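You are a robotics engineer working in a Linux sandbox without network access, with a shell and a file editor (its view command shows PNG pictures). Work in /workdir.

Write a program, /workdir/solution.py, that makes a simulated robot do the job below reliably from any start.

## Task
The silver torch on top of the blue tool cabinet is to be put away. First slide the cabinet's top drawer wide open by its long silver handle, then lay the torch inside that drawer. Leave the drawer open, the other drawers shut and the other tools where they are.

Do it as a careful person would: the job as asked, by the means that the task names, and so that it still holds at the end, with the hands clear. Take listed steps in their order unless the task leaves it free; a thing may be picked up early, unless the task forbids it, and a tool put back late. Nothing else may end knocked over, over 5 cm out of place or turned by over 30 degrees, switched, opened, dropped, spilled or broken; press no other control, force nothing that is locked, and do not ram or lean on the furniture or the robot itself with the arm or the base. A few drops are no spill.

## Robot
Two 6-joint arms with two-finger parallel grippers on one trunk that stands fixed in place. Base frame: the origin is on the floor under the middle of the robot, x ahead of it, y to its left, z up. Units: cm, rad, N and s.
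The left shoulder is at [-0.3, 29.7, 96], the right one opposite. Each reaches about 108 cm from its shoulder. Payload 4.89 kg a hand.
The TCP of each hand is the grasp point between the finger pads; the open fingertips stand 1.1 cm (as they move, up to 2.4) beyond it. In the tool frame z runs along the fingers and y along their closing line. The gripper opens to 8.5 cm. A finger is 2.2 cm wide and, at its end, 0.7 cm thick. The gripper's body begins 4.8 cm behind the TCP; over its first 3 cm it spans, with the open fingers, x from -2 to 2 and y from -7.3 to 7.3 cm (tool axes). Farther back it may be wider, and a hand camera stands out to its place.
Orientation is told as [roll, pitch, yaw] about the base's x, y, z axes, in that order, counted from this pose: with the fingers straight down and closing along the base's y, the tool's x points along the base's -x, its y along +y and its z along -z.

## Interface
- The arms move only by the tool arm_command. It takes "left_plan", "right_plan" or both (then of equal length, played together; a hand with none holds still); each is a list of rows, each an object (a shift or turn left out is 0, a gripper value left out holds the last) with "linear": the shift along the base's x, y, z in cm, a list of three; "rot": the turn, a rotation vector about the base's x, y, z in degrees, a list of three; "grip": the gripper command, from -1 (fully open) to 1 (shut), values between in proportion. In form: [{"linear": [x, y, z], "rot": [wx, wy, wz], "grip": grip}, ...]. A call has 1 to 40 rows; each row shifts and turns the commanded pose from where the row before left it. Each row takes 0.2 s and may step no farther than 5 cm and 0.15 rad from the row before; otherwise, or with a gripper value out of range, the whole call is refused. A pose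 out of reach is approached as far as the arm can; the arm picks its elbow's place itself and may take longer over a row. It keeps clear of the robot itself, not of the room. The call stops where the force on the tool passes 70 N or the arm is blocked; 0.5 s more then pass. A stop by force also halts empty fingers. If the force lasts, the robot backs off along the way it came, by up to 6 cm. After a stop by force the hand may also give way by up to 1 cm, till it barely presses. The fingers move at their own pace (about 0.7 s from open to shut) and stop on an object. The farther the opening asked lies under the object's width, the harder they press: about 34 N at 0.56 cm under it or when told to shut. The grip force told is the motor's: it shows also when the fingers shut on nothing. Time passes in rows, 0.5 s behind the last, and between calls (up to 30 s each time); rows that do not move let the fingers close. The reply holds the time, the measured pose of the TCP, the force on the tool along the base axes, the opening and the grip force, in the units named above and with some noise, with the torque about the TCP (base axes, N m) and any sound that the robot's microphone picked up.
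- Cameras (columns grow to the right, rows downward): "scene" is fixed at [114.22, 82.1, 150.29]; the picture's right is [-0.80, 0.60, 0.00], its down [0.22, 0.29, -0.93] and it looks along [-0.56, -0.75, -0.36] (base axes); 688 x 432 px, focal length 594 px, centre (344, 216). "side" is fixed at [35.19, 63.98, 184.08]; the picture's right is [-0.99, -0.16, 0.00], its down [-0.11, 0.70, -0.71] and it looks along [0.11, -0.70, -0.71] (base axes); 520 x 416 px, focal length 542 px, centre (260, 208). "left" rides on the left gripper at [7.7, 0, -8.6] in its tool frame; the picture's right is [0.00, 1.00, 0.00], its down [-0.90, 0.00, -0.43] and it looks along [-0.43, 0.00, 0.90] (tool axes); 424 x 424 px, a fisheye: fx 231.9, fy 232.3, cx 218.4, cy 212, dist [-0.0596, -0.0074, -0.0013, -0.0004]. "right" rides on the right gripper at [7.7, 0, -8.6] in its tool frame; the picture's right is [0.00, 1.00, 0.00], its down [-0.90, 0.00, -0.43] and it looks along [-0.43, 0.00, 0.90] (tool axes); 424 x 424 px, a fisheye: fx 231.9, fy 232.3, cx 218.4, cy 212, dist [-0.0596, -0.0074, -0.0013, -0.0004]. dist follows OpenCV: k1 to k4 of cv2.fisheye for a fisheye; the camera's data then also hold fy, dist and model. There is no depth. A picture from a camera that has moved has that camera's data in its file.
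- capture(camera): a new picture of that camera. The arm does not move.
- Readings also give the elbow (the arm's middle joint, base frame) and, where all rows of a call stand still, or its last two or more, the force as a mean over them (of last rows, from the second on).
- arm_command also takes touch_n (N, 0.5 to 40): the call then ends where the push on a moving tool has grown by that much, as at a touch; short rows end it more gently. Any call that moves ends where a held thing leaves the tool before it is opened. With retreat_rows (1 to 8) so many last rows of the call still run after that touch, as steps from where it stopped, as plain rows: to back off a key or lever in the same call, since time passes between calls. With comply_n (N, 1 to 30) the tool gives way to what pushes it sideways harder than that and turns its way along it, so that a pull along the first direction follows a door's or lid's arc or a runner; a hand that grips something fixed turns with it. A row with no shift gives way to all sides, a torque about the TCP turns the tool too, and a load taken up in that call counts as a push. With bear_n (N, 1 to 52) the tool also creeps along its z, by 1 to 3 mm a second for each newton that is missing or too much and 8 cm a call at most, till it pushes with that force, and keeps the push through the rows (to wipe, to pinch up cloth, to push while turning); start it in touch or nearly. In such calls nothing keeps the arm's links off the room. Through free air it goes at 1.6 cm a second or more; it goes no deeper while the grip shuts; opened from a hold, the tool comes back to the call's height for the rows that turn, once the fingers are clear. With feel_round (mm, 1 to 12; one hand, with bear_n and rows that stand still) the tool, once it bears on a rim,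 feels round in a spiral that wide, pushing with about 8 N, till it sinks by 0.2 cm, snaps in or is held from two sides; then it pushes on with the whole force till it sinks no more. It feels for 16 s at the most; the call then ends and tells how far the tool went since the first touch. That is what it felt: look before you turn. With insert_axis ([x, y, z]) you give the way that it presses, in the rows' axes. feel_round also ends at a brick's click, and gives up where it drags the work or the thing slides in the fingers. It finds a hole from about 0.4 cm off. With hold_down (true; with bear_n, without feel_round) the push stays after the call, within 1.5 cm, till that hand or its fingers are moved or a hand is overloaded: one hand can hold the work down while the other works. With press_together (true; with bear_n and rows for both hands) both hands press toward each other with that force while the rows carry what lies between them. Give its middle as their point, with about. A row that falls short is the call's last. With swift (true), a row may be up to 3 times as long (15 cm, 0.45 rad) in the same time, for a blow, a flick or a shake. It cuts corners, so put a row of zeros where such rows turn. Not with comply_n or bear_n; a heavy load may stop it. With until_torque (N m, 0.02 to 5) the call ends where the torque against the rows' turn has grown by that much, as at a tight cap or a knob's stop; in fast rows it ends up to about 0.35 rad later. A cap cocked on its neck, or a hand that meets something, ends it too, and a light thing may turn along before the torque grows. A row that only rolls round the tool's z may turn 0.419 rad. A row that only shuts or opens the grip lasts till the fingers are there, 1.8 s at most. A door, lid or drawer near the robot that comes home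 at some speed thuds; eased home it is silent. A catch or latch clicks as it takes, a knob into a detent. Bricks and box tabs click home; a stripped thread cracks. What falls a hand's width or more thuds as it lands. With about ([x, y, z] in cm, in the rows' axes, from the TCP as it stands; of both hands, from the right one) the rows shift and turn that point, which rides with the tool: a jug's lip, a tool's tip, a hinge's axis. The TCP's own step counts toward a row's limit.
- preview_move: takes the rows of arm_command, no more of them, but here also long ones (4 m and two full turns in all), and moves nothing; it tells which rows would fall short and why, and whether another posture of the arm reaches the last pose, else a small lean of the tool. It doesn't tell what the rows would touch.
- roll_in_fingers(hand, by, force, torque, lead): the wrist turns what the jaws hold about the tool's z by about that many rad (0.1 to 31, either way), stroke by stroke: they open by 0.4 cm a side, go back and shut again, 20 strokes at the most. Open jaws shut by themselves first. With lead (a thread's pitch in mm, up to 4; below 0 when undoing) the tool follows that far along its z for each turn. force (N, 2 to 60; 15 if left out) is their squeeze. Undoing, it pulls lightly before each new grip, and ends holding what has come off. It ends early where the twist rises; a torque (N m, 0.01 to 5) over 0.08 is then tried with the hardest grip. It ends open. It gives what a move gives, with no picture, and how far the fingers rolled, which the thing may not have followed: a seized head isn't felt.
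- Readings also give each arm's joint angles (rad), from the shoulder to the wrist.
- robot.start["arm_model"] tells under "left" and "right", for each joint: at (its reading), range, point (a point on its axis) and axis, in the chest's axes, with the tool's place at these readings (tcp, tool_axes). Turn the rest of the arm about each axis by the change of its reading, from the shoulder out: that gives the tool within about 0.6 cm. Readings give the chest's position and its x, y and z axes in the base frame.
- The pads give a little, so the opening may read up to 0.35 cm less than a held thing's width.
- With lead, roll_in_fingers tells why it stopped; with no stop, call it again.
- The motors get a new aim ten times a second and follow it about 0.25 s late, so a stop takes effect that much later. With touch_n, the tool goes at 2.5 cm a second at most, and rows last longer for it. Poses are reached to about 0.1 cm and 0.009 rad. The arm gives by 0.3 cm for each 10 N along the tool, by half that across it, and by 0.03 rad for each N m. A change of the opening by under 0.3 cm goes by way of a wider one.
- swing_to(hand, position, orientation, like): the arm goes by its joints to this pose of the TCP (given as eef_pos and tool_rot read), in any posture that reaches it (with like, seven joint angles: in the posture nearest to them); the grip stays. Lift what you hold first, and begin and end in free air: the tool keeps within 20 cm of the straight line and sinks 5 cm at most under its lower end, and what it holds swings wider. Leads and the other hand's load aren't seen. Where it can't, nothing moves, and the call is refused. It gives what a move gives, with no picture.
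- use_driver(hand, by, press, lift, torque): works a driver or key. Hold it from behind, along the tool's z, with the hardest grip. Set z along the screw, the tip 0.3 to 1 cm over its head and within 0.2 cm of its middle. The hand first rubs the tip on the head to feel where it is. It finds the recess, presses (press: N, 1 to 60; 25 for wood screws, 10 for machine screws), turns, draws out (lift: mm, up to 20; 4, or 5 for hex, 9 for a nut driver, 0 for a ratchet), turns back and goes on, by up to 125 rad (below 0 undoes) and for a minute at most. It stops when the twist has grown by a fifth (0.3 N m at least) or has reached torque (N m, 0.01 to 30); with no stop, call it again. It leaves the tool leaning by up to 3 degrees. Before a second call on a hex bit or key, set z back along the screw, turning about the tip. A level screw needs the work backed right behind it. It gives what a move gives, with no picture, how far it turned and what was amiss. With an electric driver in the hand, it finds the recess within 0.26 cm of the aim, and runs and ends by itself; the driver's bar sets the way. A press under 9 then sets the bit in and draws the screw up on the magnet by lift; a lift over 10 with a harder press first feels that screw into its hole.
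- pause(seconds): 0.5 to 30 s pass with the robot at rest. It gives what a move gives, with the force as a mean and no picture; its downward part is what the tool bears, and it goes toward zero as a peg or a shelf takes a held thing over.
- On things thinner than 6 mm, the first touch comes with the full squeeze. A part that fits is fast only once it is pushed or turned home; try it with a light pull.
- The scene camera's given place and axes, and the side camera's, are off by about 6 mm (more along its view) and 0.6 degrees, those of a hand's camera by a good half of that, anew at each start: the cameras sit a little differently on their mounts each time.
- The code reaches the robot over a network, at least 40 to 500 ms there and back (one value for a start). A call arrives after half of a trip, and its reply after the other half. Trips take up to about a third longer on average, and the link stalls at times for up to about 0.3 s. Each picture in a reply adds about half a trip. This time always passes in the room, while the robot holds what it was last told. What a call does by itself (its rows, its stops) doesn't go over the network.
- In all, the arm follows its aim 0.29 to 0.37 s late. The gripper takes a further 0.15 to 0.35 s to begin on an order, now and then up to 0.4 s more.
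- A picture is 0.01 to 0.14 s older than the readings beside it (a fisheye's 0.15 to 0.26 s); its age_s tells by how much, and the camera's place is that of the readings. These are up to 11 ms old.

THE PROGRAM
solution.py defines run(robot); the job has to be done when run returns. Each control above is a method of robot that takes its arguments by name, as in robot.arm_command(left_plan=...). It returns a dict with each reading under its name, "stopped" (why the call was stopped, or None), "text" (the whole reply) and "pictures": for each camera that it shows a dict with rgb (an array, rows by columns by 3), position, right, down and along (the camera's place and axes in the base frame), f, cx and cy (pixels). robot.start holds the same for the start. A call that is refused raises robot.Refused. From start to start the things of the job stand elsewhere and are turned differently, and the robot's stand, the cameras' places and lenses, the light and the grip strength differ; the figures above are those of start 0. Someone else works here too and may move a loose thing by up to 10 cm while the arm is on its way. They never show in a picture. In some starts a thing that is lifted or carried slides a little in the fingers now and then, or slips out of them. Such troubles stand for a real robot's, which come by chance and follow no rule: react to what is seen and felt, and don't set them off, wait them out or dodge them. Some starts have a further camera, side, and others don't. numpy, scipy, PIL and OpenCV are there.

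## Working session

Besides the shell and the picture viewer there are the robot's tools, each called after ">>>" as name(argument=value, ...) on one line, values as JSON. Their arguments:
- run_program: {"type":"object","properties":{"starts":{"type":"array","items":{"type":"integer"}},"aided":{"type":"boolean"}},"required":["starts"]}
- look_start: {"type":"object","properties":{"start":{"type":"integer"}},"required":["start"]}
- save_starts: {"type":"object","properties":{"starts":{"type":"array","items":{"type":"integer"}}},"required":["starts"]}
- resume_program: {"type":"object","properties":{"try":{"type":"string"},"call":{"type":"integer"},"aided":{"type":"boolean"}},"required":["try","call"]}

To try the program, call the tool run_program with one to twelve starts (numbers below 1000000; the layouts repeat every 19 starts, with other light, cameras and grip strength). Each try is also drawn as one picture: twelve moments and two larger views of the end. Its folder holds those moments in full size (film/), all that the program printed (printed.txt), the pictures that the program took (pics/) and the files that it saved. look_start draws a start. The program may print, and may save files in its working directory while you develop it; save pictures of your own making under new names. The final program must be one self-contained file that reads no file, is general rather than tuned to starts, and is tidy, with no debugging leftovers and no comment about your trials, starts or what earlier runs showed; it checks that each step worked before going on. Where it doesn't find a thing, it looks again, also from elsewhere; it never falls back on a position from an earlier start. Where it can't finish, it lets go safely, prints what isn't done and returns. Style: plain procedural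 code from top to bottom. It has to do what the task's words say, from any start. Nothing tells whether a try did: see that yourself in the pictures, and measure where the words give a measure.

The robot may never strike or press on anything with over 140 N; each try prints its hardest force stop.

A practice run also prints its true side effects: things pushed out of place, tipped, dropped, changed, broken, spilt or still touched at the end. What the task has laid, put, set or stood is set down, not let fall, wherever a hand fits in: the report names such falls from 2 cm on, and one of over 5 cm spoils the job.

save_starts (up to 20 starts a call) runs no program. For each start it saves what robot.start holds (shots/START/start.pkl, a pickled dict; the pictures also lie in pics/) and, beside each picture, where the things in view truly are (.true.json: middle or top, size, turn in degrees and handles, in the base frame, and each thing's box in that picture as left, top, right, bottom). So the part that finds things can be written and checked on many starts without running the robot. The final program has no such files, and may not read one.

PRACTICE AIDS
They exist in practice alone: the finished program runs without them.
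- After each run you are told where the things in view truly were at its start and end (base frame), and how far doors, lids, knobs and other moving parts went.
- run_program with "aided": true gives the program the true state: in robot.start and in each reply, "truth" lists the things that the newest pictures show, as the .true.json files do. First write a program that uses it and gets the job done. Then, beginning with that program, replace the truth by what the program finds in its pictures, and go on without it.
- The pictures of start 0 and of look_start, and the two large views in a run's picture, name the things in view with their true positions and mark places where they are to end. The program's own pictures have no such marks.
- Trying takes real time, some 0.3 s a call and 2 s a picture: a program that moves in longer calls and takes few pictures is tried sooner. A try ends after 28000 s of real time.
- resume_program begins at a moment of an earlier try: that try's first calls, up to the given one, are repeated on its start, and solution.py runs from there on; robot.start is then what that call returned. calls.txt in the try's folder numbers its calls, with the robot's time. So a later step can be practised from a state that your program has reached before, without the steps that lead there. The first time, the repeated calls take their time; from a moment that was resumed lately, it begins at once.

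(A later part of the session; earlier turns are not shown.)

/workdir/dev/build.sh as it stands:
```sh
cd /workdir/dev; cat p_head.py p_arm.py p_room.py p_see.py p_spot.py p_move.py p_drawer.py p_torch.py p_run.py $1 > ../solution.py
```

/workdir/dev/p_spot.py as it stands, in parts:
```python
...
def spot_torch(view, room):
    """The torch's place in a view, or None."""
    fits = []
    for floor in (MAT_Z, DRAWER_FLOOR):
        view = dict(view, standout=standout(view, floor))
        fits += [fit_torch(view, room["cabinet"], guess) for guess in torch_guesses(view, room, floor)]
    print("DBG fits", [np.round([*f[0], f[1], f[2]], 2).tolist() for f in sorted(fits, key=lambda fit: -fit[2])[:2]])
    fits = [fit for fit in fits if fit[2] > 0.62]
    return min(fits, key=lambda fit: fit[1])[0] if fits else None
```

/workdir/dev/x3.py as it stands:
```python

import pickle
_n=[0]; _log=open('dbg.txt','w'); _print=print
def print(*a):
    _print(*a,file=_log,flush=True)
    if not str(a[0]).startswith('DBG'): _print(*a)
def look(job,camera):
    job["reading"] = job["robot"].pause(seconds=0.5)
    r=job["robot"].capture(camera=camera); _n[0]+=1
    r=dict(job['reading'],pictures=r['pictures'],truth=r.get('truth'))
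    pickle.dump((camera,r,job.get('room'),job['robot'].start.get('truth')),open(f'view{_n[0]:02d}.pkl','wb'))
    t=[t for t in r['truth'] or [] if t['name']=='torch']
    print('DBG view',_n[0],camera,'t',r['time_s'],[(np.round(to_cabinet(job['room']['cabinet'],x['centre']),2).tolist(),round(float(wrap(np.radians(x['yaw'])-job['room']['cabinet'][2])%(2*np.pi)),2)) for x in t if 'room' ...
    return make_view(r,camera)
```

```bash
cd /workdir/dev; sed -i 's/^KL,KD,DISC,ERODE,CAP=.*/KL,KD,DISC,ERODE,CAP=0.8,0.4,1.25,0.25,1/; s/fit\[2\] > 0.62/fit[2] > 0.72/' p_spot.py; export OMP_NUM_THREADS=1; python3 t6.py '../runs/00[78]_*/view*.pkl' "pass"; cat >> x3.py <<'EOF'
_play=play
def play(job,hand,rows,**o):
    s=_play(job,hand,rows,**o);r=job['reading']
    extra=[l for l in r['text'].split('\n') if l and not l.startswith(('time_s','left_','right_','chest'))]
    if extra: print('DBG   note',r['time_s'],hand,r[hand+'_opening'],' | '.join(extra)[:200])
    return s
EOF
sh build.sh x3.py
```

```text
pass
  false 007_start12/view05 [18.4 30.7  0.  85.2] -0.69 0.59
  false 007_start12/view05 [18.4 30.7  0.  85.2] -0.69 0.58
  weak 007_start17/view02 96.0 50 [1.   0.24 0.02 0.85 0.65]
  false 008_start0/view05 [-35.5  -0.9   4.5  96. ] -0.66 0.57
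  false 008_start0/view09 [-35.4  -0.9   4.5  96. ] -0.67 0.55
  weak 008_start17/view07 85.2 28 [0.88 0.05 0.19 0.37 2.83]
  floor 96.0 n 24 q low [0.8  0.99 1.   1.  ] flipgap [0.11 0.13 0.14] err med [0.32 0.25 0.49] max [0.63 0.85 1.89] false [0.57 0.55 0.53]
  floor 85.2 n 8 q low [0.88 0.96 0.96 1.  ] flipgap [0.05 0.1  0.1 ] err med [0.2  0.29 0.63] max [0.43 0.63 2.83] false [0.59 0.58 0.53]
```

>>> run_program(starts=[1,2,3,5,6,8,9,11,12,13,14,15], aided=true)

```text
start 1: the program ran to its end; ended at 174 s after 76 calls; force stops 0; side effects: none; picture: runs/010_start1/film.png
truly, at the start (base frame, cm): top tool cabinet drawer middle [82.1, -18.4, 87.2], slid to 0.0 (shut 0.0, open 37.5); torch middle [76.6, -45.6, 98.2], turned -157.0 degrees
truly, at the end (base frame, cm): top tool cabinet drawer middle [55.6, 8.1, 87.2], slid to 37.5 (shut 0.0, open 37.5); torch middle [59.6, 2.7, 87.4], turned -156.0 degrees; top tool cabinet drawer inside top [61.9, 1.7, 85.2], turned -135.0 degrees; spanner middle [94.1, -9.2, 96.4], turned -35.0 degrees; hex key set middle [88.3, -27.4, 97.4], turned 35.0 degrees; second tool cabinet drawer middle [82.1, -18.4, 77.9], slid to 0.0 (shut 0.0, open 37.5)
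truly, parts that move: top tool cabinet drawer slides from 0 (shut) to 375 (open) mm: 0 at the start, 0 to 375 on the way, 375 at the end; second tool cabinet drawer slides from 0 (shut) to 375 (open) mm: 0 at the start, 0 to 0 on the way, 0 at the end; third tool cabinet drawer slides from 0 (shut) to 375 (open) mm: 0 at the start, 0 to 0 on the way, 0 at the end; fourth tool cabinet drawer slides from 0 (shut) to 375 (open) mm: 0 at the start, 0 to 0 on the way, 0 at the end
Done: the torch lies in the open top drawer.

start 2: the program ran to its end; ended at 148 s after 72 calls; force stops 0; side effects: none; picture: runs/010_start2/film.png
truly, at the start (base frame, cm): top tool cabinet drawer middle [85.6, -14.9, 87.2], slid to 0.0 (shut 0.0, open 37.5); torch middle [90.2, -45.3, 98.2], turned -88.0 degrees
truly, at the end (base frame, cm): top tool cabinet drawer middle [60.8, 10.0, 87.2], slid to 35.2 (shut 0.0, open 37.5); torch middle [64.4, 6.3, 87.4], turned -88.0 degrees; top tool cabinet drawer inside top [67.1, 3.6, 85.2], turned -135.0 degrees; hex key set middle [81.3, -13.4, 97.4], turned 35.0 degrees; spanner middle [97.6, -5.7, 96.4], turned -35.0 degrees
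truly, parts that move: top tool cabinet drawer slides from 0 (shut) to 375 (open) mm: 0 at the start, 0 to 352 on the way, 352 at the end; second tool cabinet drawer slides from 0 (shut) to 375 (open) mm: 0 at the start, 0 to 0 on the way, 0 at the end; third tool cabinet drawer slides from 0 (shut) to 375 (open) mm: 0 at the start, 0 to 0 on the way, 0 at the end; fourth tool cabinet drawer slides from 0 (shut) to 375 (open) mm: 0 at the start, 0 to 0 on the way, 0 at the end
Done: the torch lies in the open top drawer.

start 3: the program ran to its end; ended at 174 s after 78 calls; force stops 0; side effects: none; picture: runs/010_start3/film.png
truly, at the start (base frame, cm): top tool cabinet drawer middle [82.1, -18.4, 87.2], slid to 0.0 (shut 0.0, open 37.5); torch middle [73.9, -36.7, 98.2], turned -125.0 degrees; penetrating oil can middle [25.6, -66.8, 145.3], turned -121.0 degrees
truly, at the end (base frame, cm): top tool cabinet drawer middle [55.6, 8.1, 87.2], slid to 37.5 (shut 0.0, open 37.5); torch middle [60.2, 3.2, 87.4], turned -127.0 degrees; top tool cabinet drawer inside top [61.9, 1.7, 85.2], turned -135.0 degrees; spanner middle [94.1, -9.2, 96.4], turned -35.0 degrees
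truly, parts that move: top tool cabinet drawer slides from 0 (shut) to 375 (open) mm: 0 at the start, 0 to 375 on the way, 375 at the end; second tool cabinet drawer slides from 0 (shut) to 375 (open) mm: 0 at the start, 0 to 0 on the way, 0 at the end; third tool cabinet drawer slides from 0 (shut) to 375 (open) mm: 0 at the start, 0 to 0 on the way, 0 at the end; fourth tool cabinet drawer slides from 0 (shut) to 375 (open) mm: 0 at the start, 0 to 0 on the way, 0 at the end
Done: the torch lies in the open top drawer.

start 5: the program ran to its end; ended at 162 s after 78 calls; force stops 0; side effects: none; picture: runs/010_start5/film.png
truly, at the start (base frame, cm): top tool cabinet drawer middle [89.2, -11.4, 87.2], slid to 0.0 (shut 0.0, open 37.5); torch middle [78.1, -33.5, 98.2], turned -144.0 degrees
truly, at the end (base frame, cm): top tool cabinet drawer middle [62.7, 15.1, 87.2], slid to 37.5 (shut 0.0, open 37.5); torch middle [67.4, 10.5, 87.4], turned -115.0 degrees; top tool cabinet drawer inside top [69.0, 8.8, 85.2], turned -135.0 degrees; spanner middle [101.1, -2.1, 96.4], turned -35.0 degrees
truly, parts that move: top tool cabinet drawer slides from 0 (shut) to 375 (open) mm: 0 at the start, 0 to 375 on the way, 375 at the end; second tool cabinet drawer slides from 0 (shut) to 375 (open) mm: 0 at the start, 0 to 0 on the way, 0 at the end; third tool cabinet drawer slides from 0 (shut) to 375 (open) mm: 0 at the start, 0 to 0 on the way, 0 at the end; fourth tool cabinet drawer slides from 0 (shut) to 375 (open) mm: 0 at the start, 0 to 0 on the way, 0 at the end
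Done: the torch lies in the open top drawer.

start 6: the program ran to its end; ended at 161 s after 69 calls; force stops 0; side effects: none; picture: runs/010_start6/film.png
truly, at the start (base frame, cm): top tool cabinet drawer middle [82.1, -18.4, 87.2], slid to 0.0 (shut 0.0, open 37.5); torch middle [78.1, -36.0, 98.2], turned -45.0 degrees
truly, at the end (base frame, cm): top tool cabinet drawer middle [55.6, 8.1, 87.2], slid to 37.5 (shut 0.0, open 37.5); torch middle [60.4, 3.4, 87.4], turned -46.0 degrees; top tool cabinet drawer inside top [61.9, 1.7, 85.2], turned -135.0 degrees; spanner middle [94.1, -9.2, 96.4], turned -35.0 degrees; second tool cabinet drawer middle [82.1, -18.4, 77.9], slid to 0.0 (shut 0.0, open 37.5)
truly, parts that move: top tool cabinet drawer slides from 0 (shut) to 375 (open) mm: 0 at the start, 0 to 375 on the way, 375 at the end; second tool cabinet drawer slides from 0 (shut) to 375 (open) mm: 0 at the start, 0 to 0 on the way, 0 at the end; third tool cabinet drawer slides from 0 (shut) to 375 (open) mm: 0 at the start, 0 to 0 on the way, 0 at the end; fourth tool cabinet drawer slides from 0 (shut) to 375 (open) mm: 0 at the start, 0 to 0 on the way, 0 at the end
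Done: the torch lies in the open top drawer.

start 8: the program ran to its end; ended at 217 s after 95 calls; force stops 0; side effects: none; picture: runs/010_start8/film.png
truly, at the start (base frame, cm): top tool cabinet drawer middle [85.6, -14.9, 87.2], slid to 0.0 (shut 0.0, open 37.5); torch middle [81.9, -38.9, 98.2], turned -46.0 degrees
truly, at the end (base frame, cm): top tool cabinet drawer middle [59.1, 11.6, 87.2], slid to 37.5 (shut 0.0, open 37.5); torch middle [63.1, 7.0, 87.1], turned -57.0 degrees; top tool cabinet drawer inside top [65.5, 5.2, 85.2], turned -135.0 degrees; hex key set middle [88.7, -14.6, 97.4], turned 35.0 degrees; spanner middle [97.6, -5.7, 96.4], turned -35.0 degrees
truly, parts that move: top tool cabinet drawer slides from 0 (shut) to 375 (open) mm: 0 at the start, 0 to 375 on the way, 375 at the end; second tool cabinet drawer slides from 0 (shut) to 375 (open) mm: 0 at the start, 0 to 0 on the way, 0 at the end; third tool cabinet drawer slides from 0 (shut) to 375 (open) mm: 0 at the start, 0 to 0 on the way, 0 at the end; fourth tool cabinet drawer slides from 0 (shut) to 375 (open) mm: 0 at the start, 0 to 0 on the way, 0 at the end
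Done: the torch lies in the open top drawer.

start 9: the program ran to its end; ended at 149 s after 74 calls; force stops 0; side effects: none; picture: runs/010_start9/film.png
truly, at the start (base frame, cm): top tool cabinet drawer middle [85.7, -14.9, 87.2], slid to 0.0 (shut 0.0, open 37.5); torch middle [72.8, -33.0, 98.2], turned -178.0 degrees; penetrating oil can middle [29.1, -63.3, 145.3], turned -121.0 degrees
truly, at the end (base frame, cm): top tool cabinet drawer middle [59.1, 11.6, 87.2], slid to 37.5 (shut 0.0, open 37.5); torch middle [64.1, 7.0, 87.4], turned -180.0 degrees; top tool cabinet drawer inside top [65.5, 5.3, 85.2], turned -135.0 degrees; spanner middle [97.6, -5.6, 96.4], turned -35.0 degrees; hex key set middle [94.6, -26.7, 97.4], turned 35.0 degrees; second tool cabinet drawer middle [85.7, -14.9, 77.9], slid to 0.0 (shut 0.0, open 37.5)
truly, parts that move: top tool cabinet drawer slides from 0 (shut) to 375 (open) mm: 0 at the start, 0 to 375 on the way, 375 at the end; second tool cabinet drawer slides from 0 (shut) to 375 (open) mm: 0 at the start, 0 to 0 on the way, 0 at the end; third tool cabinet drawer slides from 0 (shut) to 375 (open) mm: 0 at the start, 0 to 0 on the way, 0 at the end; fourth tool cabinet drawer slides from 0 (shut) to 375 (open) mm: 0 at the start, 0 to 0 on the way, 0 at the end
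Done: the torch lies in the open top drawer.

start 11: the program ran to its end; ended at 191 s after 86 calls; force stops 0; side effects: none; picture: runs/010_start11/film.png
truly, at the start (base frame, cm): top tool cabinet drawer middle [78.6, -14.9, 87.2], slid to 0.0 (shut 0.0, open 37.5); torch middle [80.4, -45.0, 98.2], turned -114.0 degrees
truly, at the end (base frame, cm): top tool cabinet drawer middle [54.0, 9.6, 87.2], slid to 34.68 (shut 0.0, open 37.5); torch middle [57.8, 5.9, 87.4], turned -114.0 degrees; top tool cabinet drawer inside top [60.4, 3.3, 85.2], turned -135.0 degrees; spanner middle [90.5, -5.6, 96.4], turned -35.0 degrees; hex key set middle [85.1, -24.2, 97.4], turned 35.0 degrees
truly, parts that move: top tool cabinet drawer slides from 0 (shut) to 375 (open) mm: 0 at the start, 0 to 347 on the way, 346.8 at the end; second tool cabinet drawer slides from 0 (shut) to 375 (open) mm: 0 at the start, 0 to 0 on the way, 0 at the end; third tool cabinet drawer slides from 0 (shut) to 375 (open) mm: 0 at the start, 0 to 0 on the way, 0 at the end; fourth tool cabinet drawer slides from 0 (shut) to 375 (open) mm: 0 at the start, 0 to 0 on the way, 0 at the end
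Done: the torch lies in the open top drawer.

start 12: the program ran to its end; ended at 184 s after 91 calls; force stops 0; side effects: none; picture: runs/010_start12/film.png
truly, at the start (base frame, cm): top tool cabinet drawer middle [55.0, -71.1, 87.2], slid to 0.0 (shut 0.0, open 37.5); torch middle [33.8, -72.8, 98.2], turned -140.0 degrees
truly, at the end (base frame, cm): top tool cabinet drawer middle [55.0, -33.6, 87.2], slid to 37.5 (shut 0.0, open 37.5); torch middle [55.0, -39.7, 87.4], turned -128.0 degrees; top tool cabinet drawer inside top [55.0, -42.6, 85.2], turned -180.0 degrees; hex key set middle [60.0, -73.0, 97.4], turned -10.0 degrees; spanner middle [70.0, -73.0, 96.4], turned -80.0 degrees
truly, parts that move: top tool cabinet drawer slides from 0 (shut) to 375 (open) mm: 0 at the start, 0 to 375 on the way, 375 at the end; second tool cabinet drawer slides from 0 (shut) to 375 (open) mm: 0 at the start, 0 to 0 on the way, 0 at the end; third tool cabinet drawer slides from 0 (shut) to 375 (open) mm: 0 at the start, 0 to 0 on the way, 0 at the end; fourth tool cabinet drawer slides from 0 (shut) to 375 (open) mm: 0 at the start, 0 to 0 on the way, 0 at the end
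Done: the torch lies in the open top drawer.

start 13: the program ran to its end; ended at 148 s after 72 calls; force stops 0; side effects: none; picture: runs/010_start13/film.png
truly, at the start (base frame, cm): top tool cabinet drawer middle [85.7, -14.9, 87.2], slid to 0.0 (shut 0.0, open 37.5); torch middle [82.7, -36.5, 98.2], turned 155.0 degrees; hex key set middle [82.4, -14.5, 97.4], turned 35.0 degrees
truly, at the end (base frame, cm): top tool cabinet drawer middle [59.1, 11.6, 87.2], slid to 37.5 (shut 0.0, open 37.5); torch middle [63.6, 6.9, 87.4], turned 155.0 degrees; top tool cabinet drawer inside top [65.5, 5.3, 85.2], turned -135.0 degrees; hex key set middle [82.4, -14.5, 97.4], turned 35.0 degrees
truly, parts that move: top tool cabinet drawer slides from 0 (shut) to 375 (open) mm: 0 at the start, 0 to 375 on the way, 375 at the end; second tool cabinet drawer slides from 0 (shut) to 375 (open) mm: 0 at the start, 0 to 0 on the way, 0 at the end; third tool cabinet drawer slides from 0 (shut) to 375 (open) mm: 0 at the start, 0 to 0 on the way, 0 at the end; fourth tool cabinet drawer slides from 0 (shut) to 375 (open) mm: 0 at the start, 0 to 0 on the way, 0 at the end
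Done: the torch lies in the open top drawer.

start 14: the program ran to its end; ended at 254 s after 127 calls; force stops 0; side effects: none; picture: runs/010_start14/film.png
truly, at the start (base frame, cm): top tool cabinet drawer middle [76.1, 55.0, 87.2], slid to 0.0 (shut 0.0, open 37.5); torch middle [81.5, 32.1, 98.2], turned -139.0 degrees; hex key set middle [78.0, 59.1, 97.4], turned 80.0 degrees; penetrating oil can middle [70.3, -19.2, 145.3], turned -76.0 degrees; spanner middle [78.0, 70.0, 96.4], turned 10.0 degrees
truly, at the end (base frame, cm): top tool cabinet drawer middle [38.6, 55.0, 87.2], slid to 37.5 (shut 0.0, open 37.5); torch middle [45.6, 46.9, 87.0], turned -133.0 degrees; top tool cabinet drawer inside top [47.6, 55.0, 85.2], turned -90.0 degrees; hex key set middle [78.0, 59.1, 97.4], turned 80.0 degrees
truly, parts that move: top tool cabinet drawer slides from 0 (shut) to 375 (open) mm: 0 at the start, 0 to 375 on the way, 375 at the end; second tool cabinet drawer slides from 0 (shut) to 375 (open) mm: 0 at the start, 0 to 0 on the way, 0 at the end; third tool cabinet drawer slides from 0 (shut) to 375 (open) mm: 0 at the start, 0 to 0 on the way, 0 at the end; fourth tool cabinet drawer slides from 0 (shut) to 375 (open) mm: 0 at the start, 0 to 0 on the way, 0 at the end
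Done: the torch lies in the open top drawer.

start 15: the program ran to its end; ended at 212 s after 89 calls; force stops 0; side effects: none; picture: runs/010_start15/film.png
truly, at the start (base frame, cm): top tool cabinet drawer middle [78.6, -14.9, 87.2], slid to 0.0 (shut 0.0, open 37.5); torch middle [74.5, -48.1, 98.2], turned 99.0 degrees
truly, at the end (base frame, cm): top tool cabinet drawer middle [53.5, 10.1, 87.2], slid to 35.42 (shut 0.0, open 37.5); torch middle [57.4, 6.3, 87.4], turned 159.0 degrees; top tool cabinet drawer inside top [59.9, 3.8, 85.2], turned -135.0 degrees; spanner middle [90.5, -5.6, 96.4], turned -35.0 degrees; hex key set middle [84.6, -23.7, 97.4], turned 35.0 degrees
truly, parts that move: top tool cabinet drawer slides from 0 (shut) to 375 (open) mm: 0 at the start, 0 to 354.7 on the way, 354.2 at the end; second tool cabinet drawer slides from 0 (shut) to 375 (open) mm: 0 at the start, 0 to 0 on the way, 0 at the end; third tool cabinet drawer slides from 0 (shut) to 375 (open) mm: 0 at the start, 0 to 0 on the way, 0 at the end; fourth tool cabinet drawer slides from 0 (shut) to 375 (open) mm: 0 at the start, 0 to 0 on the way, 0 at the end
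Done: the torch lies in the open top drawer.
```

```bash
cd /workdir/runs; for i in 2 8 11 14 15; do echo == $i; grep -v "travel\|coarse\|fine" 010_start$i/dbg.txt | sed 's/; the commanded pose now lies on the row.s line, as far along as the tool got//; s/the force on the tool changed by as much as was asked/TOUCH/; s/np.float64//g' | cut -c1-240; done
```

```text
== 2
DBG view 1 right t 14.2 [([-41.13, 18.41, 98.2], 2.39)]
DBG view 2 right t 21.4 [([-41.12, 18.35, 98.2], 2.39)]
DBG pull 4.0 0.3 {'hand': 'left', 'wrist': -1, 'side': 1, 'slant': (-0.3490658503988659), 'along': (-10.0)}
DBG   note 42.9 left 0.0 left joints allow a turn about the tool's z of: [4.538, -1.396]
DBG   note 44.1 left 0.0 left joints allow a turn about the tool's z of: [4.538, -1.396]
DBG   note 46.9 left 0.0 left joints allow a turn about the tool's z of: [4.538, -1.396] | stopped in row 11 (left hand): TOUCH; the commanded pose now lies on the row's line, a
DBG felt -0.12129563988139136 False
DBG   note 48.0 left 0.0 left joints allow a turn about the tool's z of: [4.538, -1.396]
DBG   note 49.6 left 5.54 left joints allow a turn about the tool's z of: [4.538, -1.396]
DBG   note 52.9 left 5.54 left joints allow a turn about the tool's z of: [4.538, -1.396]
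DBG   note 55.2 left 2.35 left joints allow a turn about the tool's z of: [4.538, -1.396]
DBG   note 57.7 left 2.35 left joints allow a turn about the tool's z of: [4.538, -1.396]
DBG pulled 1.6040403945152921 None [3.7, -3.5, -4.2] 2.35 35.6
DBG   note 62.0 left 2.35 left joints allow a turn about the tool's z of: [4.538, -1.396]
DBG pulled 18.92102401154287 None [-0.6, -5.4, -7.6] 2.35 36.0
DBG   note 66.0 left 2.35 left joints allow a turn about the tool's z of: [4.538, -1.396]
DBG pulled 35.064245782896855 None [-1.1, -4.7, -7.0] 2.35 35.7
DBG   note 66.8 left 2.35 left joints allow a turn about the tool's z of: [4.538, -1.396] | stopped in row 1 (left hand): TOUCH; the commanded pose now lies on the row's line, as
DBG pulled 35.11372695731501 stopped in row 1 (left hand): TOUCH [-3.4, 0.2, 0.2] 2.35 36.1
DBG   note 69.1 left 5.53 left joints allow a turn about the tool's z of: [4.538, -1.396]
DBG   note 70.6 left 5.53 left joints allow a turn about the tool's z of: [4.538, -1.396]
DBG view 3 right t 83.3 [([-41.39, 18.14, 98.2], 2.39)]
DBG seen 35.25 35.11372695731501
DBG view 4 right t 93.3 [([-41.39, 18.14, 98.2], 2.39)]
DBG fits [[-41.92, 18.53, 2.41, 96.0, -0.93, 1.0], [-41.9, 19.23, 5.5, 96.0, -0.72, 0.88]]
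DBG plan 9.6 {'tilt': -0.26, 'roll': 0.12, 'skew': 0.0, 'side': 1, 'station': -2.6, 'width': 6, 'short': 1.43, 'hand': 'right', 'goal': [13.41, 0.0, 2.41, 85.2]}
DBG   note 109.6 right 8.53 right joints allow a turn about the tool's z of: [1.571, -4.363]
DBG view 5 right t 110.6 [([-41.39, 18.14, 98.2], 2.39)]
DBG fits [[-41.45, 17.96, 2.39, 96.0, -0.95, 1.0], [-41.9, 18.3, 5.5, 96.0, -0.6, 0.42]]
DBG   note 113.9 right 6.03 right joints allow a turn about the tool's z of: [1.571, -4.363]
DBG   note 115.0 right 6.03 right joints allow a turn about the tool's z of: [1.571, -4.538]
DBG   note 118.8 right 5.99 right joints allow a turn about the tool's z of: [1.571, -4.363]
DBG down [ 0.04 -0.03 -0.02] None [-0.5, -0.4, 0.4]
DBG   note 120.9 right 2.93 right joints allow a turn about the tool's z of: [1.571, -4.363]
DBG shut 2.93 35.5 [0.2, -0.3, 0.3]
DBG   note 122.8 right 2.93 right joints allow a turn about the tool's z of: [1.571, -4.363]
DBG   note 129.2 right 2.93 right joints allow a turn about the tool's z of: [0.873, -5.236]
DBG carried True None 2.93 [0.1, 0.2, -2.5]
DBG   note 135.9 right 2.93 right joints allow a turn about the tool's z of: [0.873, -5.236]
DBG   note 139.0 right 2.93 right joints allow a turn about the tool's z of: [0.873, -5.236] | stopped in row 12 (right hand): TOUCH; the commanded pose now lies on the row's line,
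DBG set [-0.03  0.02 -0.01] stopped in row 12 (right hand): TOUCH [0.1, 0.3, -0.6] 2.93
DBG   note 140.4 right 6.05 right joints allow a turn about the tool's z of: [0.873, -5.236]
DBG   note 143.1 right 6.05 right joints allow a turn about the tool's z of: [0.698, -5.236]
DBG   note 146.8 right 8.53 right joints allow a turn about the tool's z of: [0.873, -5.061]
DBG view 6 right t 147.8 [([13.38, 0.02, 87.4], 2.39)]
DBG fits [[13.37, -0.27, 2.4, 85.2, -0.95, 1.0], [13.23, -0.01, 5.42, 85.2, -0.76, 0.83]]
Done: the torch lies in the open top drawer.
== 8
DBG view 1 right t 14.0 [([-30.48, 20.19, 98.2], 3.1)]
DBG view 2 right t 23.6 [([-31.23, 19.12, 98.2], 3.13)]
DBG pull 4.0 0.3 {'hand': 'left', 'wrist': -1, 'side': 1, 'slant': (-0.3490658503988659), 'along': (-10.0)}
DBG   note 50.0 left 0.0 left joints allow a turn about the tool's z of: [4.538, -1.396]
DBG   note 51.6 left 0.0 left joints allow a turn about the tool's z of: [4.538, -1.396]
DBG   note 54.6 left 0.0 left joints allow a turn about the tool's z of: [4.538, -1.396] | stopped in row 11 (left hand): TOUCH; the commanded pose now lies on the row's line, a
DBG felt -0.1479156601407694 False
DBG   note 55.9 left 0.0 left joints allow a turn about the tool's z of: [4.538, -1.396]
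DBG   note 57.7 left 5.5 left joints allow a turn about the tool's z of: [4.538, -1.396]
DBG   note 61.2 left 5.5 left joints allow a turn about the tool's z of: [4.538, -1.396]
DBG   note 63.6 left 2.37 left joints allow a turn about the tool's z of: [4.538, -1.396]
DBG   note 66.1 left 2.37 left joints allow a turn about the tool's z of: [4.538, -1.396]
DBG pulled 1.6198960282492274 None [5.5, -1.9, -0.9] 2.37 38.2
DBG   note 70.7 left 2.37 left joints allow a turn about the tool's z of: [4.538, -1.396]
DBG pulled 18.91455246997448 None [7.9, 1.8, 0.1] 2.37 37.6
DBG   note 75.1 left 2.37 left joints allow a turn about the tool's z of: [4.538, -1.396]
DBG pulled 34.993562521730446 None [8.5, 4.5, 0.3] 2.37 37.8
DBG   note 78.4 left 2.37 left joints allow a turn about the tool's z of: [4.538, -1.396] | stopped in row 13 (left hand): TOUCH; the commanded pose now lies on the row's line, a
DBG pulled 37.4824092377923 stopped in row 13 (left hand): TOUCH [0.3, 0.9, 1.9] 2.37 37.7
DBG   note 80.8 left 5.51 left joints allow a turn about the tool's z of: [4.538, -1.396]
DBG   note 82.5 left 5.51 left joints allow a turn about the tool's z of: [4.538, -1.396]
DBG view 3 right t 98.7 [([-30.61, 19.26, 98.2], 3.11)]
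DBG seen 37.25 37.4824092377923
DBG view 4 right t 107.5 [([-30.61, 19.26, 98.2], 3.11)]
DBG fits [[-30.13, 19.4, 3.12, 96.0, -0.99, 1.0], [-30.43, 19.19, 0.04, 96.0, -0.8, 0.77]]
DBG plan 7.3 {'tilt': 0.0, 'roll': 0.0, 'skew': 0.0, 'side': 1, 'station': -2.6, 'width': 6, 'short': 0.92, 'hand': 'right', 'goal': [14.59, 0.0, 3.12, 85.2]}
DBG   note 124.6 right 8.54 right joints allow a turn about the tool's z of: [2.269, -3.665]
DBG view 5 right t 125.9 [([-30.61, 19.26, 98.2], 3.11)]
DBG fits [[-30.75, 19.69, 3.11, 96.0, -0.97, 1.0], [-31.57, 19.56, 0.09, 96.0, -0.69, 0.58]]
DBG   note 130.0 right 6.07 right joints allow a turn about the tool's z of: [2.269, -3.665]
DBG   note 131.6 right 6.07 right joints allow a turn about the tool's z of: [2.269, -3.665]
DBG   note 135.7 right 6.07 right joints allow a turn about the tool's z of: [2.269, -3.665]
DBG down [ 0.1  -0.19  0.19] None [0.4, -0.1, 0.3]
DBG   note 137.4 right 0.03 right joints allow a turn about the tool's z of: [2.269, -3.665]
DBG shut 0.03 28.0 [0.4, 0.2, 0.1]
DBG   note 139.4 right 6.02 right joints allow a turn about the tool's z of: [2.269, -3.665]
DBG   note 142.3 right 6.02 right joints allow a turn about the tool's z of: [2.269, -3.665]
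DBG   note 155.9 right 8.52 right joints allow a turn about the tool's z of: [5.061, -0.873]
DBG view 6 right t 157.2 [([-29.83, 25.9, 97.9], 2.9)]
DBG fits [[-29.7, 25.78, 2.96, 96.0, -0.95, 1.0], [-29.96, 25.63, 6.17, 96.0, -0.81, 0.8]]
DBG plan 8.5 {'tilt': -0.26, 'roll': 0.0, 'skew': 0.0, 'side': 1, 'station': -2.6, 'width': 5, 'short': 1.16, 'hand': 'right', 'goal': [14.59, 0.0, 2.96, 85.2]}
DBG   note 173.1 right 8.52 right joints allow a turn about the tool's z of: [2.094, -3.84]
DBG view 7 right t 174.4 [([-29.83, 25.9, 97.9], 2.9)]
DBG fits [[-30.1, 26.6, 2.94, 96.0, -0.93, 1.0], [-30.65, 26.54, 6.07, 96.0, -0.63, 0.6]]
DBG   note 179.1 right 5.05 right joints allow a turn about the tool's z of: [2.094, -3.84]
DBG   note 180.6 right 5.05 right joints allow a turn about the tool's z of: [2.094, -3.84]
DBG   note 184.8 right 5.05 right joints allow a turn about the tool's z of: [2.094, -3.84]
DBG down [0.06 0.07 0.1 ] None [-1.3, -0.5, -0.1]
DBG   note 186.5 right 2.99 right joints allow a turn about the tool's z of: [2.094, -3.84]
DBG shut 2.99 38.4 [-0.6, -0.5, 0.1]
DBG   note 188.9 right 2.99 right joints allow a turn about the tool's z of: [2.094, -3.84]
DBG   note 195.3 right 2.99 right joints allow a turn about the tool's z of: [1.396, -4.538]
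DBG carried True None 2.99 [0.0, 0.2, -2.2]
DBG   note 202.2 right 2.99 right joints allow a turn about the tool's z of: [1.396, -4.538]
DBG   note 205.3 right 2.99 right joints allow a turn about the tool's z of: [1.396, -4.538] | stopped in row 11 (right hand): TOUCH; the commanded pose now lies on the row's line,
DBG set [-0.06  0.04  0.1 ] stopped in row 11 (right hand): TOUCH [0.2, 0.0, -2.3] 2.99
DBG   note 206.8 right 5.0 right joints allow a turn about the tool's z of: [1.396, -4.538]
DBG   note 210.0 right 5.0 right joints allow a turn about the tool's z of: [1.396, -4.712]
DBG   note 214.9 right 8.53 right joints allow a turn about the tool's z of: [1.396, -4.538]
DBG view 8 right t 216.2 [([14.91, -0.44, 87.1], 2.92)]
DBG fits [[14.96, 0.24, 2.97, 85.2, -0.88, 0.99], [14.72, 0.29, 6.22, 85.2, -0.77, 0.77]]
Done: the torch lies in the open top drawer.
== 11
DBG view 1 right t 15.9 [([-38.85, 20.26, 98.2], 1.93)]
DBG view 2 right t 25.8 [([-38.8, 19.86, 98.2], 1.94)]
DBG pull 4.0 0.5 {'hand': 'left', 'wrist': -1, 'side': 1, 'slant': (-0.3490658503988659), 'along': (20.0)}
DBG   note 53.3 left 0.0 left joints allow a turn about the tool's z of: [4.538, -1.396]
DBG   note 54.8 left 0.0 left joints allow a turn about the tool's z of: [4.538, -1.396]
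DBG   note 57.3 left 0.0 left joints allow a turn about the tool's z of: [4.538, -1.396] | stopped in row 9 (left hand): TOUCH; the commanded pose now lies on the row's line, as
DBG felt 0.29010505052110425 False
DBG   note 58.5 left 0.0 left joints allow a turn about the tool's z of: [4.538, -1.396]
DBG   note 60.3 left 5.51 left joints allow a turn about the tool's z of: [4.538, -1.396]
DBG   note 63.8 left 5.51 left joints allow a turn about the tool's z of: [4.538, -1.396]
DBG   note 67.0 left 2.39 left joints allow a turn about the tool's z of: [4.538, -1.396]
DBG   note 69.7 left 2.39 left joints allow a turn about the tool's z of: [4.538, -1.396]
DBG pulled 2.2063556118603866 None [1.7, -4.4, -0.5] 2.39 43.0
DBG   note 73.9 left 2.39 left joints allow a turn about the tool's z of: [4.538, -1.396]
DBG pulled 18.795070903393352 None [2.1, -4.1, -8.4] 2.39 42.3
DBG   note 78.1 left 2.39 left joints allow a turn about the tool's z of: [4.538, -1.396]
DBG pulled 34.9312534905567 None [1.3, -2.9, -4.6] 2.39 42.5
DBG   note 79.1 left 2.39 left joints allow a turn about the tool's z of: [4.538, -1.396] | stopped in row 2 (left hand): TOUCH; the commanded pose now lies on the row's line, as
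DBG pulled 35.00902750637229 stopped in row 2 (left hand): TOUCH [-2.6, 0.2, 0.0] 2.39 42.5
DBG   note 81.5 left 5.49 left joints allow a turn about the tool's z of: [4.538, -1.396]
DBG   note 83.3 left 5.52 left joints allow a turn about the tool's z of: [4.538, -1.396]
DBG view 3 right t 119.4 [([-38.79, 20.06, 98.2], 1.94)]
DBG seen 34.5 35.00902750637229
DBG view 4 right t 130.4 [([-38.79, 20.06, 98.2], 1.94)]
DBG fits [[-38.71, 20.02, 1.94, 96.0, -0.99, 1.0], [-38.7, 20.18, 5.03, 96.0, -0.74, 0.67]]
DBG plan 7.7 {'tilt': 0.0, 'roll': 0.0, 'skew': 0.0, 'side': 1, 'station': -2.6, 'width': 6, 'short': 0.92, 'hand': 'right', 'goal': [13.35, 0.0, 1.94, 85.2]}
DBG   note 149.7 right 8.49 right joints allow a turn about the tool's z of: [1.222, -4.712]
DBG view 5 right t 150.9 [([-38.79, 20.06, 98.2], 1.94)]
DBG fits [[-38.88, 20.16, 1.93, 96.0, -0.98, 1.0], [-39.25, 21.02, 5.17, 96.0, -0.72, 0.63]]
DBG   note 154.8 right 6.04 right joints allow a turn about the tool's z of: [1.222, -4.712]
DBG   note 156.1 right 6.04 right joints allow a turn about the tool's z of: [1.222, -4.712]
DBG   note 160.1 right 6.04 right joints allow a turn about the tool's z of: [1.222, -4.712]
DBG down [-0.04 -0.    0.08] None [-0.6, 0.0, -0.4]
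DBG   note 162.4 right 2.97 right joints allow a turn about the tool's z of: [1.222, -4.712]
DBG shut 2.97 42.2 [0.0, 0.8, 1.3]
DBG   note 164.4 right 2.97 right joints allow a turn about the tool's z of: [1.222, -4.712]
DBG   note 170.9 right 2.97 right joints allow a turn about the tool's z of: [0.349, -5.585]
DBG carried True None 2.97 [0.6, 0.2, -2.4]
DBG   note 177.9 right 2.97 right joints allow a turn about the tool's z of: [0.349, -5.585]
DBG   note 180.8 right 2.97 right joints allow a turn about the tool's z of: [0.349, -5.585] | stopped in row 11 (right hand): TOUCH; the commanded pose now lies on the row's line,
DBG set [ 0.06 -0.11  0.17] stopped in row 11 (right hand): TOUCH [-0.1, 0.0, -1.3] 2.97
DBG   note 182.5 right 6.05 right joints allow a turn about the tool's z of: [0.349, -5.585]
DBG   note 185.3 right 6.05 right joints allow a turn about the tool's z of: [0.349, -5.585]
DBG   note 189.7 right 8.52 right joints allow a turn about the tool's z of: [0.349, -5.585]
DBG view 6 right t 190.8 [([13.16, -0.01, 87.4], 1.94)]
DBG fits [[13.01, 0.05, 1.94, 85.2, -0.99, 1.0], [12.94, 0.26, 5.16, 85.2, -0.82, 0.78]]
Done: the torch lies in the open top drawer.
== 14
DBG view 1 left t 12.0 [([-21.8, 23.62, 98.2], 0.7)]
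DBG view 2 left t 20.0 [([-21.7, 23.5, 98.2], 0.72)]
DBG pull 2.6 1.1 {'hand': 'right', 'wrist': -1, 'side': 1, 'slant': (-0.6981317007977318), 'along': (25.0)}
DBG pull 2.8 1.1 {'hand': 'right', 'wrist': -1, 'side': -1, 'slant': (-0.6981317007977318), 'along': (25.0)}
DBG   note 52.5 right 0.0 right joints allow a turn about the tool's z of: [1.396, -4.538]
DBG   note 54.0 right 0.0 right joints allow a turn about the tool's z of: [1.396, -4.538]
DBG   note 56.3 right 0.0 right joints allow a turn about the tool's z of: [1.396, -4.538] | stopped in row 9 (right hand): TOUCH; the commanded pose now lies on the row's line, 
DBG felt 0.3888064900007664 False
DBG   note 57.6 right 0.0 right joints allow a turn about the tool's z of: [1.396, -4.538]
DBG   note 59.1 right 5.53 right joints allow a turn about the tool's z of: [1.396, -4.538]
DBG   note 62.5 right 5.53 right joints allow a turn about the tool's z of: [1.396, -4.538]
DBG   note 64.0 right 2.36 right joints allow a turn about the tool's z of: [1.396, -4.538]
DBG   note 66.5 right 2.36 right joints allow a turn about the tool's z of: [1.396, -4.538]
DBG pulled 2.1387142103021346 None [6.0, -0.1, 0.1] 2.36 21.2
DBG   note 70.6 right 2.36 right joints allow a turn about the tool's z of: [1.396, -4.538]
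DBG pulled 18.858739740930044 None [4.7, 1.1, 0.4] 2.36 20.8
DBG   note 74.7 right 2.36 right joints allow a turn about the tool's z of: [1.396, -4.538]
DBG pulled 35.03872255918634 None [4.3, -0.5, 1.7] 2.36 20.8
DBG   note 78.1 right 2.36 right joints allow a turn about the tool's z of: [1.396, -4.538] | stopped in row 14 (right hand): TOUCH; the commanded pose now lies on the row's line,
DBG pulled 37.89878166214002 stopped in row 14 (right hand): TOUCH [0.1, -0.1, 0.5] 2.36 20.2
DBG   note 79.6 right 5.57 right joints allow a turn about the tool's z of: [1.396, -4.538]
DBG   note 81.1 right 5.57 right joints allow a turn about the tool's z of: [1.396, -4.538]
DBG view 3 left t 101.7 [([-21.51, 22.1, 98.2], 0.71)]
DBG seen 36.75 37.5
DBG view 4 left t 108.5 [([-21.51, 22.1, 98.2], 0.71)]
DBG fits [[-21.44, 22.09, 0.7, 96.0, -0.9, 0.95], [-21.31, 22.19, 3.91, 96.0, -0.78, 0.79]]
DBG plan 6.8 {'tilt': 0.0, 'roll': 0.0, 'skew': 0.0, 'side': 1, 'station': -2.6, 'width': 6, 'short': 0.92, 'hand': 'left', 'goal': [14.6, 8.0, 0.7, 85.2]}
DBG   note 116.1 left 8.52 left joints allow a turn about the tool's z of: [0.524, -5.411]
DBG view 5 left t 117.2 [([-21.51, 22.1, 98.2], 0.71)]
DBG fits [[-21.28, 22.44, 0.73, 96.0, -0.86, 0.89], [-20.99, 22.7, 3.8, 96.0, -0.73, 0.63]]
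DBG   note 120.5 left 6.04 left joints allow a turn about the tool's z of: [0.524, -5.411]
DBG   note 121.8 left 6.04 left joints allow a turn about the tool's z of: [0.524, -5.411]
DBG   note 125.8 left 6.04 left joints allow a turn about the tool's z of: [0.524, -5.411]
DBG down [-0.09 -0.05 -0.05] None [-0.3, -0.7, -0.3]
DBG   note 128.1 left 2.95 left joints allow a turn about the tool's z of: [0.524, -5.411]
DBG shut 2.95 20.8 [0.2, 0.0, 0.0]
DBG   note 130.0 left 2.95 left joints allow a turn about the tool's z of: [0.524, -5.411]
DBG   note 132.8 left 0.02 left joints allow a turn about the tool's z of: [0.349, -5.585] | stopped in row 12 (left hand): the held thing left the tool; the commanded pose is now the measured one
DBG carried False stopped in row 12 (left hand): the held thing left the tool; the commanded pose is now the measured one 0.02 [2.4, 0.2, -0.9]
DBG   note 134.5 left 6.02 left joints allow a turn about the tool's z of: [0.349, -5.585]
DBG   note 137.2 left 6.02 left joints allow a turn about the tool's z of: [0.349, -5.585]
DBG   note 140.8 left 8.51 left joints allow a turn about the tool's z of: [0.175, -5.76]
DBG view 6 left t 141.9 [([-11.42, 16.38, 98.0], 0.77)]
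DBG fits [[-11.41, 16.65, 0.72, 96.0, -0.94, 1.0], [-10.96, 17.17, 3.92, 96.0, -0.76, 0.85]]
DBG plan 6.8 {'tilt': 0.0, 'roll': 0.0, 'skew': 0.0, 'side': 1, 'station': -2.6, 'width': 6, 'short': 0.92, 'hand': 'left', 'goal': [14.6, 8.0, 0.72, 85.2]}
DBG   note 152.6 left 8.5 left joints allow a turn about the tool's z of: [0.349, -5.585]
DBG view 7 left t 153.6 [([-11.42, 16.38, 98.0], 0.77)]
DBG fits [[-11.02, 17.2, 0.69, 96.0, -0.84, 0.88], [-11.21, 16.95, 3.93, 96.0, -0.75, 0.71]]
DBG   note 158.2 left 5.99 left joints allow a turn about the tool's z of: [0.349, -5.585]
DBG   note 159.5 left 5.99 left joints allow a turn about the tool's z of: [0.349, -5.585]
DBG   note 163.6 left 5.99 left joints allow a turn about the tool's z of: [0.349, -5.585]
DBG down [ 0.05  0.03 -0.02] None [0.0, 0.1, 0.4]
DBG   note 165.1 left 2.95 left joints allow a turn about the tool's z of: [0.349, -5.585]
DBG shut 2.95 20.9 [-0.5, -0.3, -0.2]
DBG   note 167.6 left 0.0 left joints allow a turn about the tool's z of: [0.349, -5.585] | stopped in row 6 (left hand): the held thing left the tool; the commanded pose is now the measured one
DBG carried False stopped in row 6 (left hand): the held thing left the tool; the commanded pose is now the measured one 0.0 [0.0, -1.3, 1.0]
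DBG   note 169.2 left 6.04 left joints allow a turn about the tool's z of: [0.349, -5.585]
DBG   note 172.1 left 6.04 left joints allow a turn about the tool's z of: [0.349, -5.585]
DBG   note 176.5 left 8.49 left joints allow a turn about the tool's z of: [0.349, -5.76]
DBG view 8 left t 177.6 [([-11.93, 15.68, 98.0], 0.73)]
DBG fits [[-12.1, 16.01, 0.7, 96.0, -0.9, 1.0], [-11.92, 16.14, 3.86, 96.0, -0.78, 0.81]]
DBG plan 6.8 {'tilt': 0.0, 'roll': 0.0, 'skew': 0.0, 'side': 1, 'station': -2.6, 'width': 6, 'short': 0.92, 'hand': 'left', 'goal': [14.6, 8.0, 0.7, 85.2]}
DBG   note 186.2 left 8.49 left joints allow a turn about the tool's z of: [0.349, -5.585]
DBG view 9 left t 187.2 [([-11.93, 15.68, 98.0], 0.73)]
DBG fits [[-11.6, 16.25, 3.89, 96.0, -0.77, 0.75], [-11.91, 16.11, 0.66, 96.0, -0.8, 0.74]]
DBG   note 192.1 left 6.07 left joints allow a turn about the tool's z of: [0.349, -5.585]
DBG   note 193.4 left 6.07 left joints allow a turn about the tool's z of: [0.349, -5.585]
DBG   note 197.5 left 6.07 left joints allow a turn about the tool's z of: [0.349, -5.585]
DBG down [-0.01  0.02 -0.06] None [0.2, -0.7, -0.4]
DBG   note 199.7 left 2.97 left joints allow a turn about the tool's z of: [0.349, -5.585]
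DBG shut 2.97 20.8 [0.5, -0.4, 0.6]
DBG   note 201.6 left 2.97 left joints allow a turn about the tool's z of: [0.349, -5.585]
DBG   note 205.7 left 0.01 left joints allow a turn about the tool's z of: [0.0, -5.934] | heard: thud | stopped in row 14 (left hand): the held thing left the tool; the commanded pose is now the measured one
DBG carried False stopped in row 14 (left hand): the held thing left the tool; the commanded pose is now the measured one 0.01 [0.0, 0.4, -0.4]
DBG   note 207.6 left 6.05 left joints allow a turn about the tool's z of: [0.0, -5.934]
DBG   note 210.5 left 6.05 left joints allow a turn about the tool's z of: [0.0, -5.934]
DBG   note 214.4 left 8.53 left joints allow a turn about the tool's z of: [0.524, -5.411]
DBG view 10 left t 215.5 [([10.76, 8.43, 87.0], 0.78)]
DBG fits [[10.54, 9.08, 0.76, 85.2, -0.87, 0.95], [10.83, 9.01, 3.93, 85.2, -0.73, 0.77]]
DBG plan 6.8 {'tilt': 0.0, 'roll': 0.0, 'skew': 0.0, 'side': 1, 'station': -2.6, 'width': 6, 'short': 0.92, 'hand': 'left', 'goal': [14.6, 8.0, 0.76, 85.2]}
DBG   note 223.0 left 8.53 left joints allow a turn about the tool's z of: [0.175, -5.76]
DBG view 11 left t 224.0 [([10.76, 8.43, 87.0], 0.78)]
DBG fits [[10.83, 9.23, 0.75, 85.2, -0.71, 0.8], [11.35, 9.0, 3.93, 85.2, -0.69, 0.62]]
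DBG   note 227.9 left 6.05 left joints allow a turn about the tool's z of: [0.175, -5.76]
DBG   note 229.2 left 6.05 left joints allow a turn about the tool's z of: [0.175, -5.76]
DBG   note 233.3 left 6.05 left joints allow a turn about the tool's z of: [0.175, -5.76]
DBG down [ 0.04 -0.08 -0.04] None [0.2, 1.2, 0.1]
DBG   note 234.8 left 2.96 left joints allow a turn about the tool's z of: [0.175, -5.76]
DBG shut 2.96 20.9 [0.7, 0.8, 0.2]
DBG   note 236.7 left 2.96 left joints allow a turn about the tool's z of: [0.175, -5.76]
DBG   note 237.8 left 2.96 left joints allow a turn about the tool's z of: [0.175, -5.76]
DBG carried True None 2.96 [0.0, 0.2, -2.8]
DBG   note 240.1 left 2.96 left joints allow a turn about the tool's z of: [0.175, -5.76]
DBG   note 243.0 left 2.96 left joints allow a turn about the tool's z of: [0.175, -5.76] | stopped in row 12 (left hand): TOUCH; the commanded pose now lies on the row's line, as
DBG set [ 0.02  0.07 -0.02] stopped in row 12 (left hand): TOUCH [0.3, 0.4, -1.9] 2.96
DBG   note 244.5 left 5.97 left joints allow a turn about the tool's z of: [0.175, -5.76]
DBG   note 248.3 left 5.97 left joints allow a turn about the tool's z of: [0.175, -5.76]
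DBG   note 252.4 left 8.47 left joints allow a turn about the tool's z of: [0.524, -5.411]
DBG view 12 left t 253.4 [([14.36, 7.22, 87.0], 0.82)]
DBG fits [[14.13, 7.87, 0.78, 85.2, -0.86, 0.89], [14.36, 7.79, 3.94, 85.2, -0.75, 0.77]]
Done: the torch lies in the open top drawer.
== 15
DBG view 1 right t 16.2 [([-36.94, 26.08, 98.2], 5.66)]
DBG view 2 right t 27.0 [([-37.09, 26.55, 98.2], 5.66)]
DBG pull 4.0 0.5 {'hand': 'left', 'wrist': -1, 'side': 1, 'slant': (-0.3490658503988659), 'along': (20.0)}
DBG   note 53.7 left 0.03 left joints allow a turn about the tool's z of: [4.538, -1.396]
DBG   note 55.3 left 0.03 left joints allow a turn about the tool's z of: [4.538, -1.396]
DBG   note 58.2 left 0.03 left joints allow a turn about the tool's z of: [4.538, -1.396] | stopped in row 10 (left hand): TOUCH; the commanded pose now lies on the row's line, a
DBG felt -0.0023709056430343267 False
DBG   note 59.6 left 0.03 left joints allow a turn about the tool's z of: [4.538, -1.396]
DBG   note 61.6 left 5.5 left joints allow a turn about the tool's z of: [4.538, -1.396]
DBG   note 65.3 left 5.5 left joints allow a turn about the tool's z of: [4.538, -1.396]
DBG   note 67.9 left 2.36 left joints allow a turn about the tool's z of: [4.538, -1.396]
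DBG   note 70.8 left 2.36 left joints allow a turn about the tool's z of: [4.538, -1.396]
DBG pulled 1.8361692640639176 None [2.5, -3.8, -7.1] 2.36 37.0
DBG   note 75.4 left 2.36 left joints allow a turn about the tool's z of: [4.538, -1.396]
DBG pulled 18.91269806438499 None [-1.1, -4.1, -7.4] 2.36 36.8
DBG   note 79.8 left 2.36 left joints allow a turn about the tool's z of: [4.538, -1.396]
DBG pulled 35.02756440717588 None [-1.0, -4.5, -4.4] 2.36 36.5
DBG   note 81.3 left 2.36 left joints allow a turn about the tool's z of: [4.538, -1.396] | stopped in row 4 (left hand): TOUCH; the commanded pose now lies on the row's line, as
DBG pulled 35.480145358227944 stopped in row 4 (left hand): TOUCH [-1.3, 2.7, -1.7] 2.36 36.3
DBG   note 84.2 left 5.52 left joints allow a turn about the tool's z of: [4.538, -1.396]
DBG   note 86.0 left 5.52 left joints allow a turn about the tool's z of: [4.538, -1.396]
DBG view 3 right t 125.5 [([-37.1, 26.33, 98.2], 5.66)]
DBG seen 35.25 35.480145358227944
DBG view 4 right t 138.4 [([-37.1, 26.33, 98.2], 5.66)]
DBG fits [[-36.97, 26.16, 5.66, 96.0, -0.96, 1.0], [-36.97, 26.18, 5.66, 96.0, -0.96, 1.0]]
DBG plan 9.7 {'tilt': 0.79, 'roll': 0.0, 'skew': 0.0, 'side': 1, 'station': -2.6, 'width': 6, 'short': 1.42, 'hand': 'right', 'goal': [13.59, 0.0, 6.71, 85.2]}
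DBG   note 152.1 right 8.55 right joints allow a turn about the tool's z of: [4.712, -1.222]
DBG view 5 right t 153.5 [([-37.1, 26.33, 98.2], 5.66)]
DBG fits [[-37.1, 26.15, 5.66, 96.0, -0.96, 1.0], [-37.1, 26.15, 5.66, 96.0, -0.96, 1.0]]
DBG   note 158.0 right 6.02 right joints allow a turn about the tool's z of: [4.712, -1.222]
DBG   note 159.6 right 6.02 right joints allow a turn about the tool's z of: [4.712, -1.222]
DBG   note 164.0 right 6.02 right joints allow a turn about the tool's z of: [4.887, -1.047]
DBG down [ 0.14 -0.05 -0.06] None [0.1, 0.3, 0.3]
DBG   note 166.0 right 3.01 right joints allow a turn about the tool's z of: [4.887, -1.047]
DBG shut 3.01 36.5 [0.4, 0.9, 0.9]
DBG   note 168.2 right 3.01 right joints allow a turn about the tool's z of: [4.887, -1.047]
DBG   note 174.9 right 3.01 right joints allow a turn about the tool's z of: [5.236, -0.873]
DBG carried True None 3.01 [0.6, -0.5, -2.4]
DBG   note 181.9 right 3.01 right joints allow a turn about the tool's z of: [5.061, -0.873]
DBG   note 185.2 right 3.01 right joints allow a turn about the tool's z of: [5.236, -0.873] | stopped in row 12 (right hand): TOUCH; the commanded pose now lies on the row's line,
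DBG set [ 0.01 -0.02 -0.01] stopped in row 12 (right hand): TOUCH [0.5, -0.6, 0.2] 3.01
DBG   note 186.7 right 5.99 right joints allow a turn about the tool's z of: [5.236, -0.873]
DBG   note 189.7 right 5.99 right joints allow a turn about the tool's z of: [5.061, -0.873]
DBG   note 210.2 left 8.49 left joints allow a turn about the tool's z of: [3.316, -2.618]
DBG view 6 left t 211.5 [([13.52, 0.08, 87.4], 0.42)]
DBG fits [[13.26, 0.15, 0.44, 85.2, -0.82, 0.97], [13.59, 0.2, 3.53, 85.2, -0.73, 0.92]]
Done: the torch lies in the open top drawer.
```

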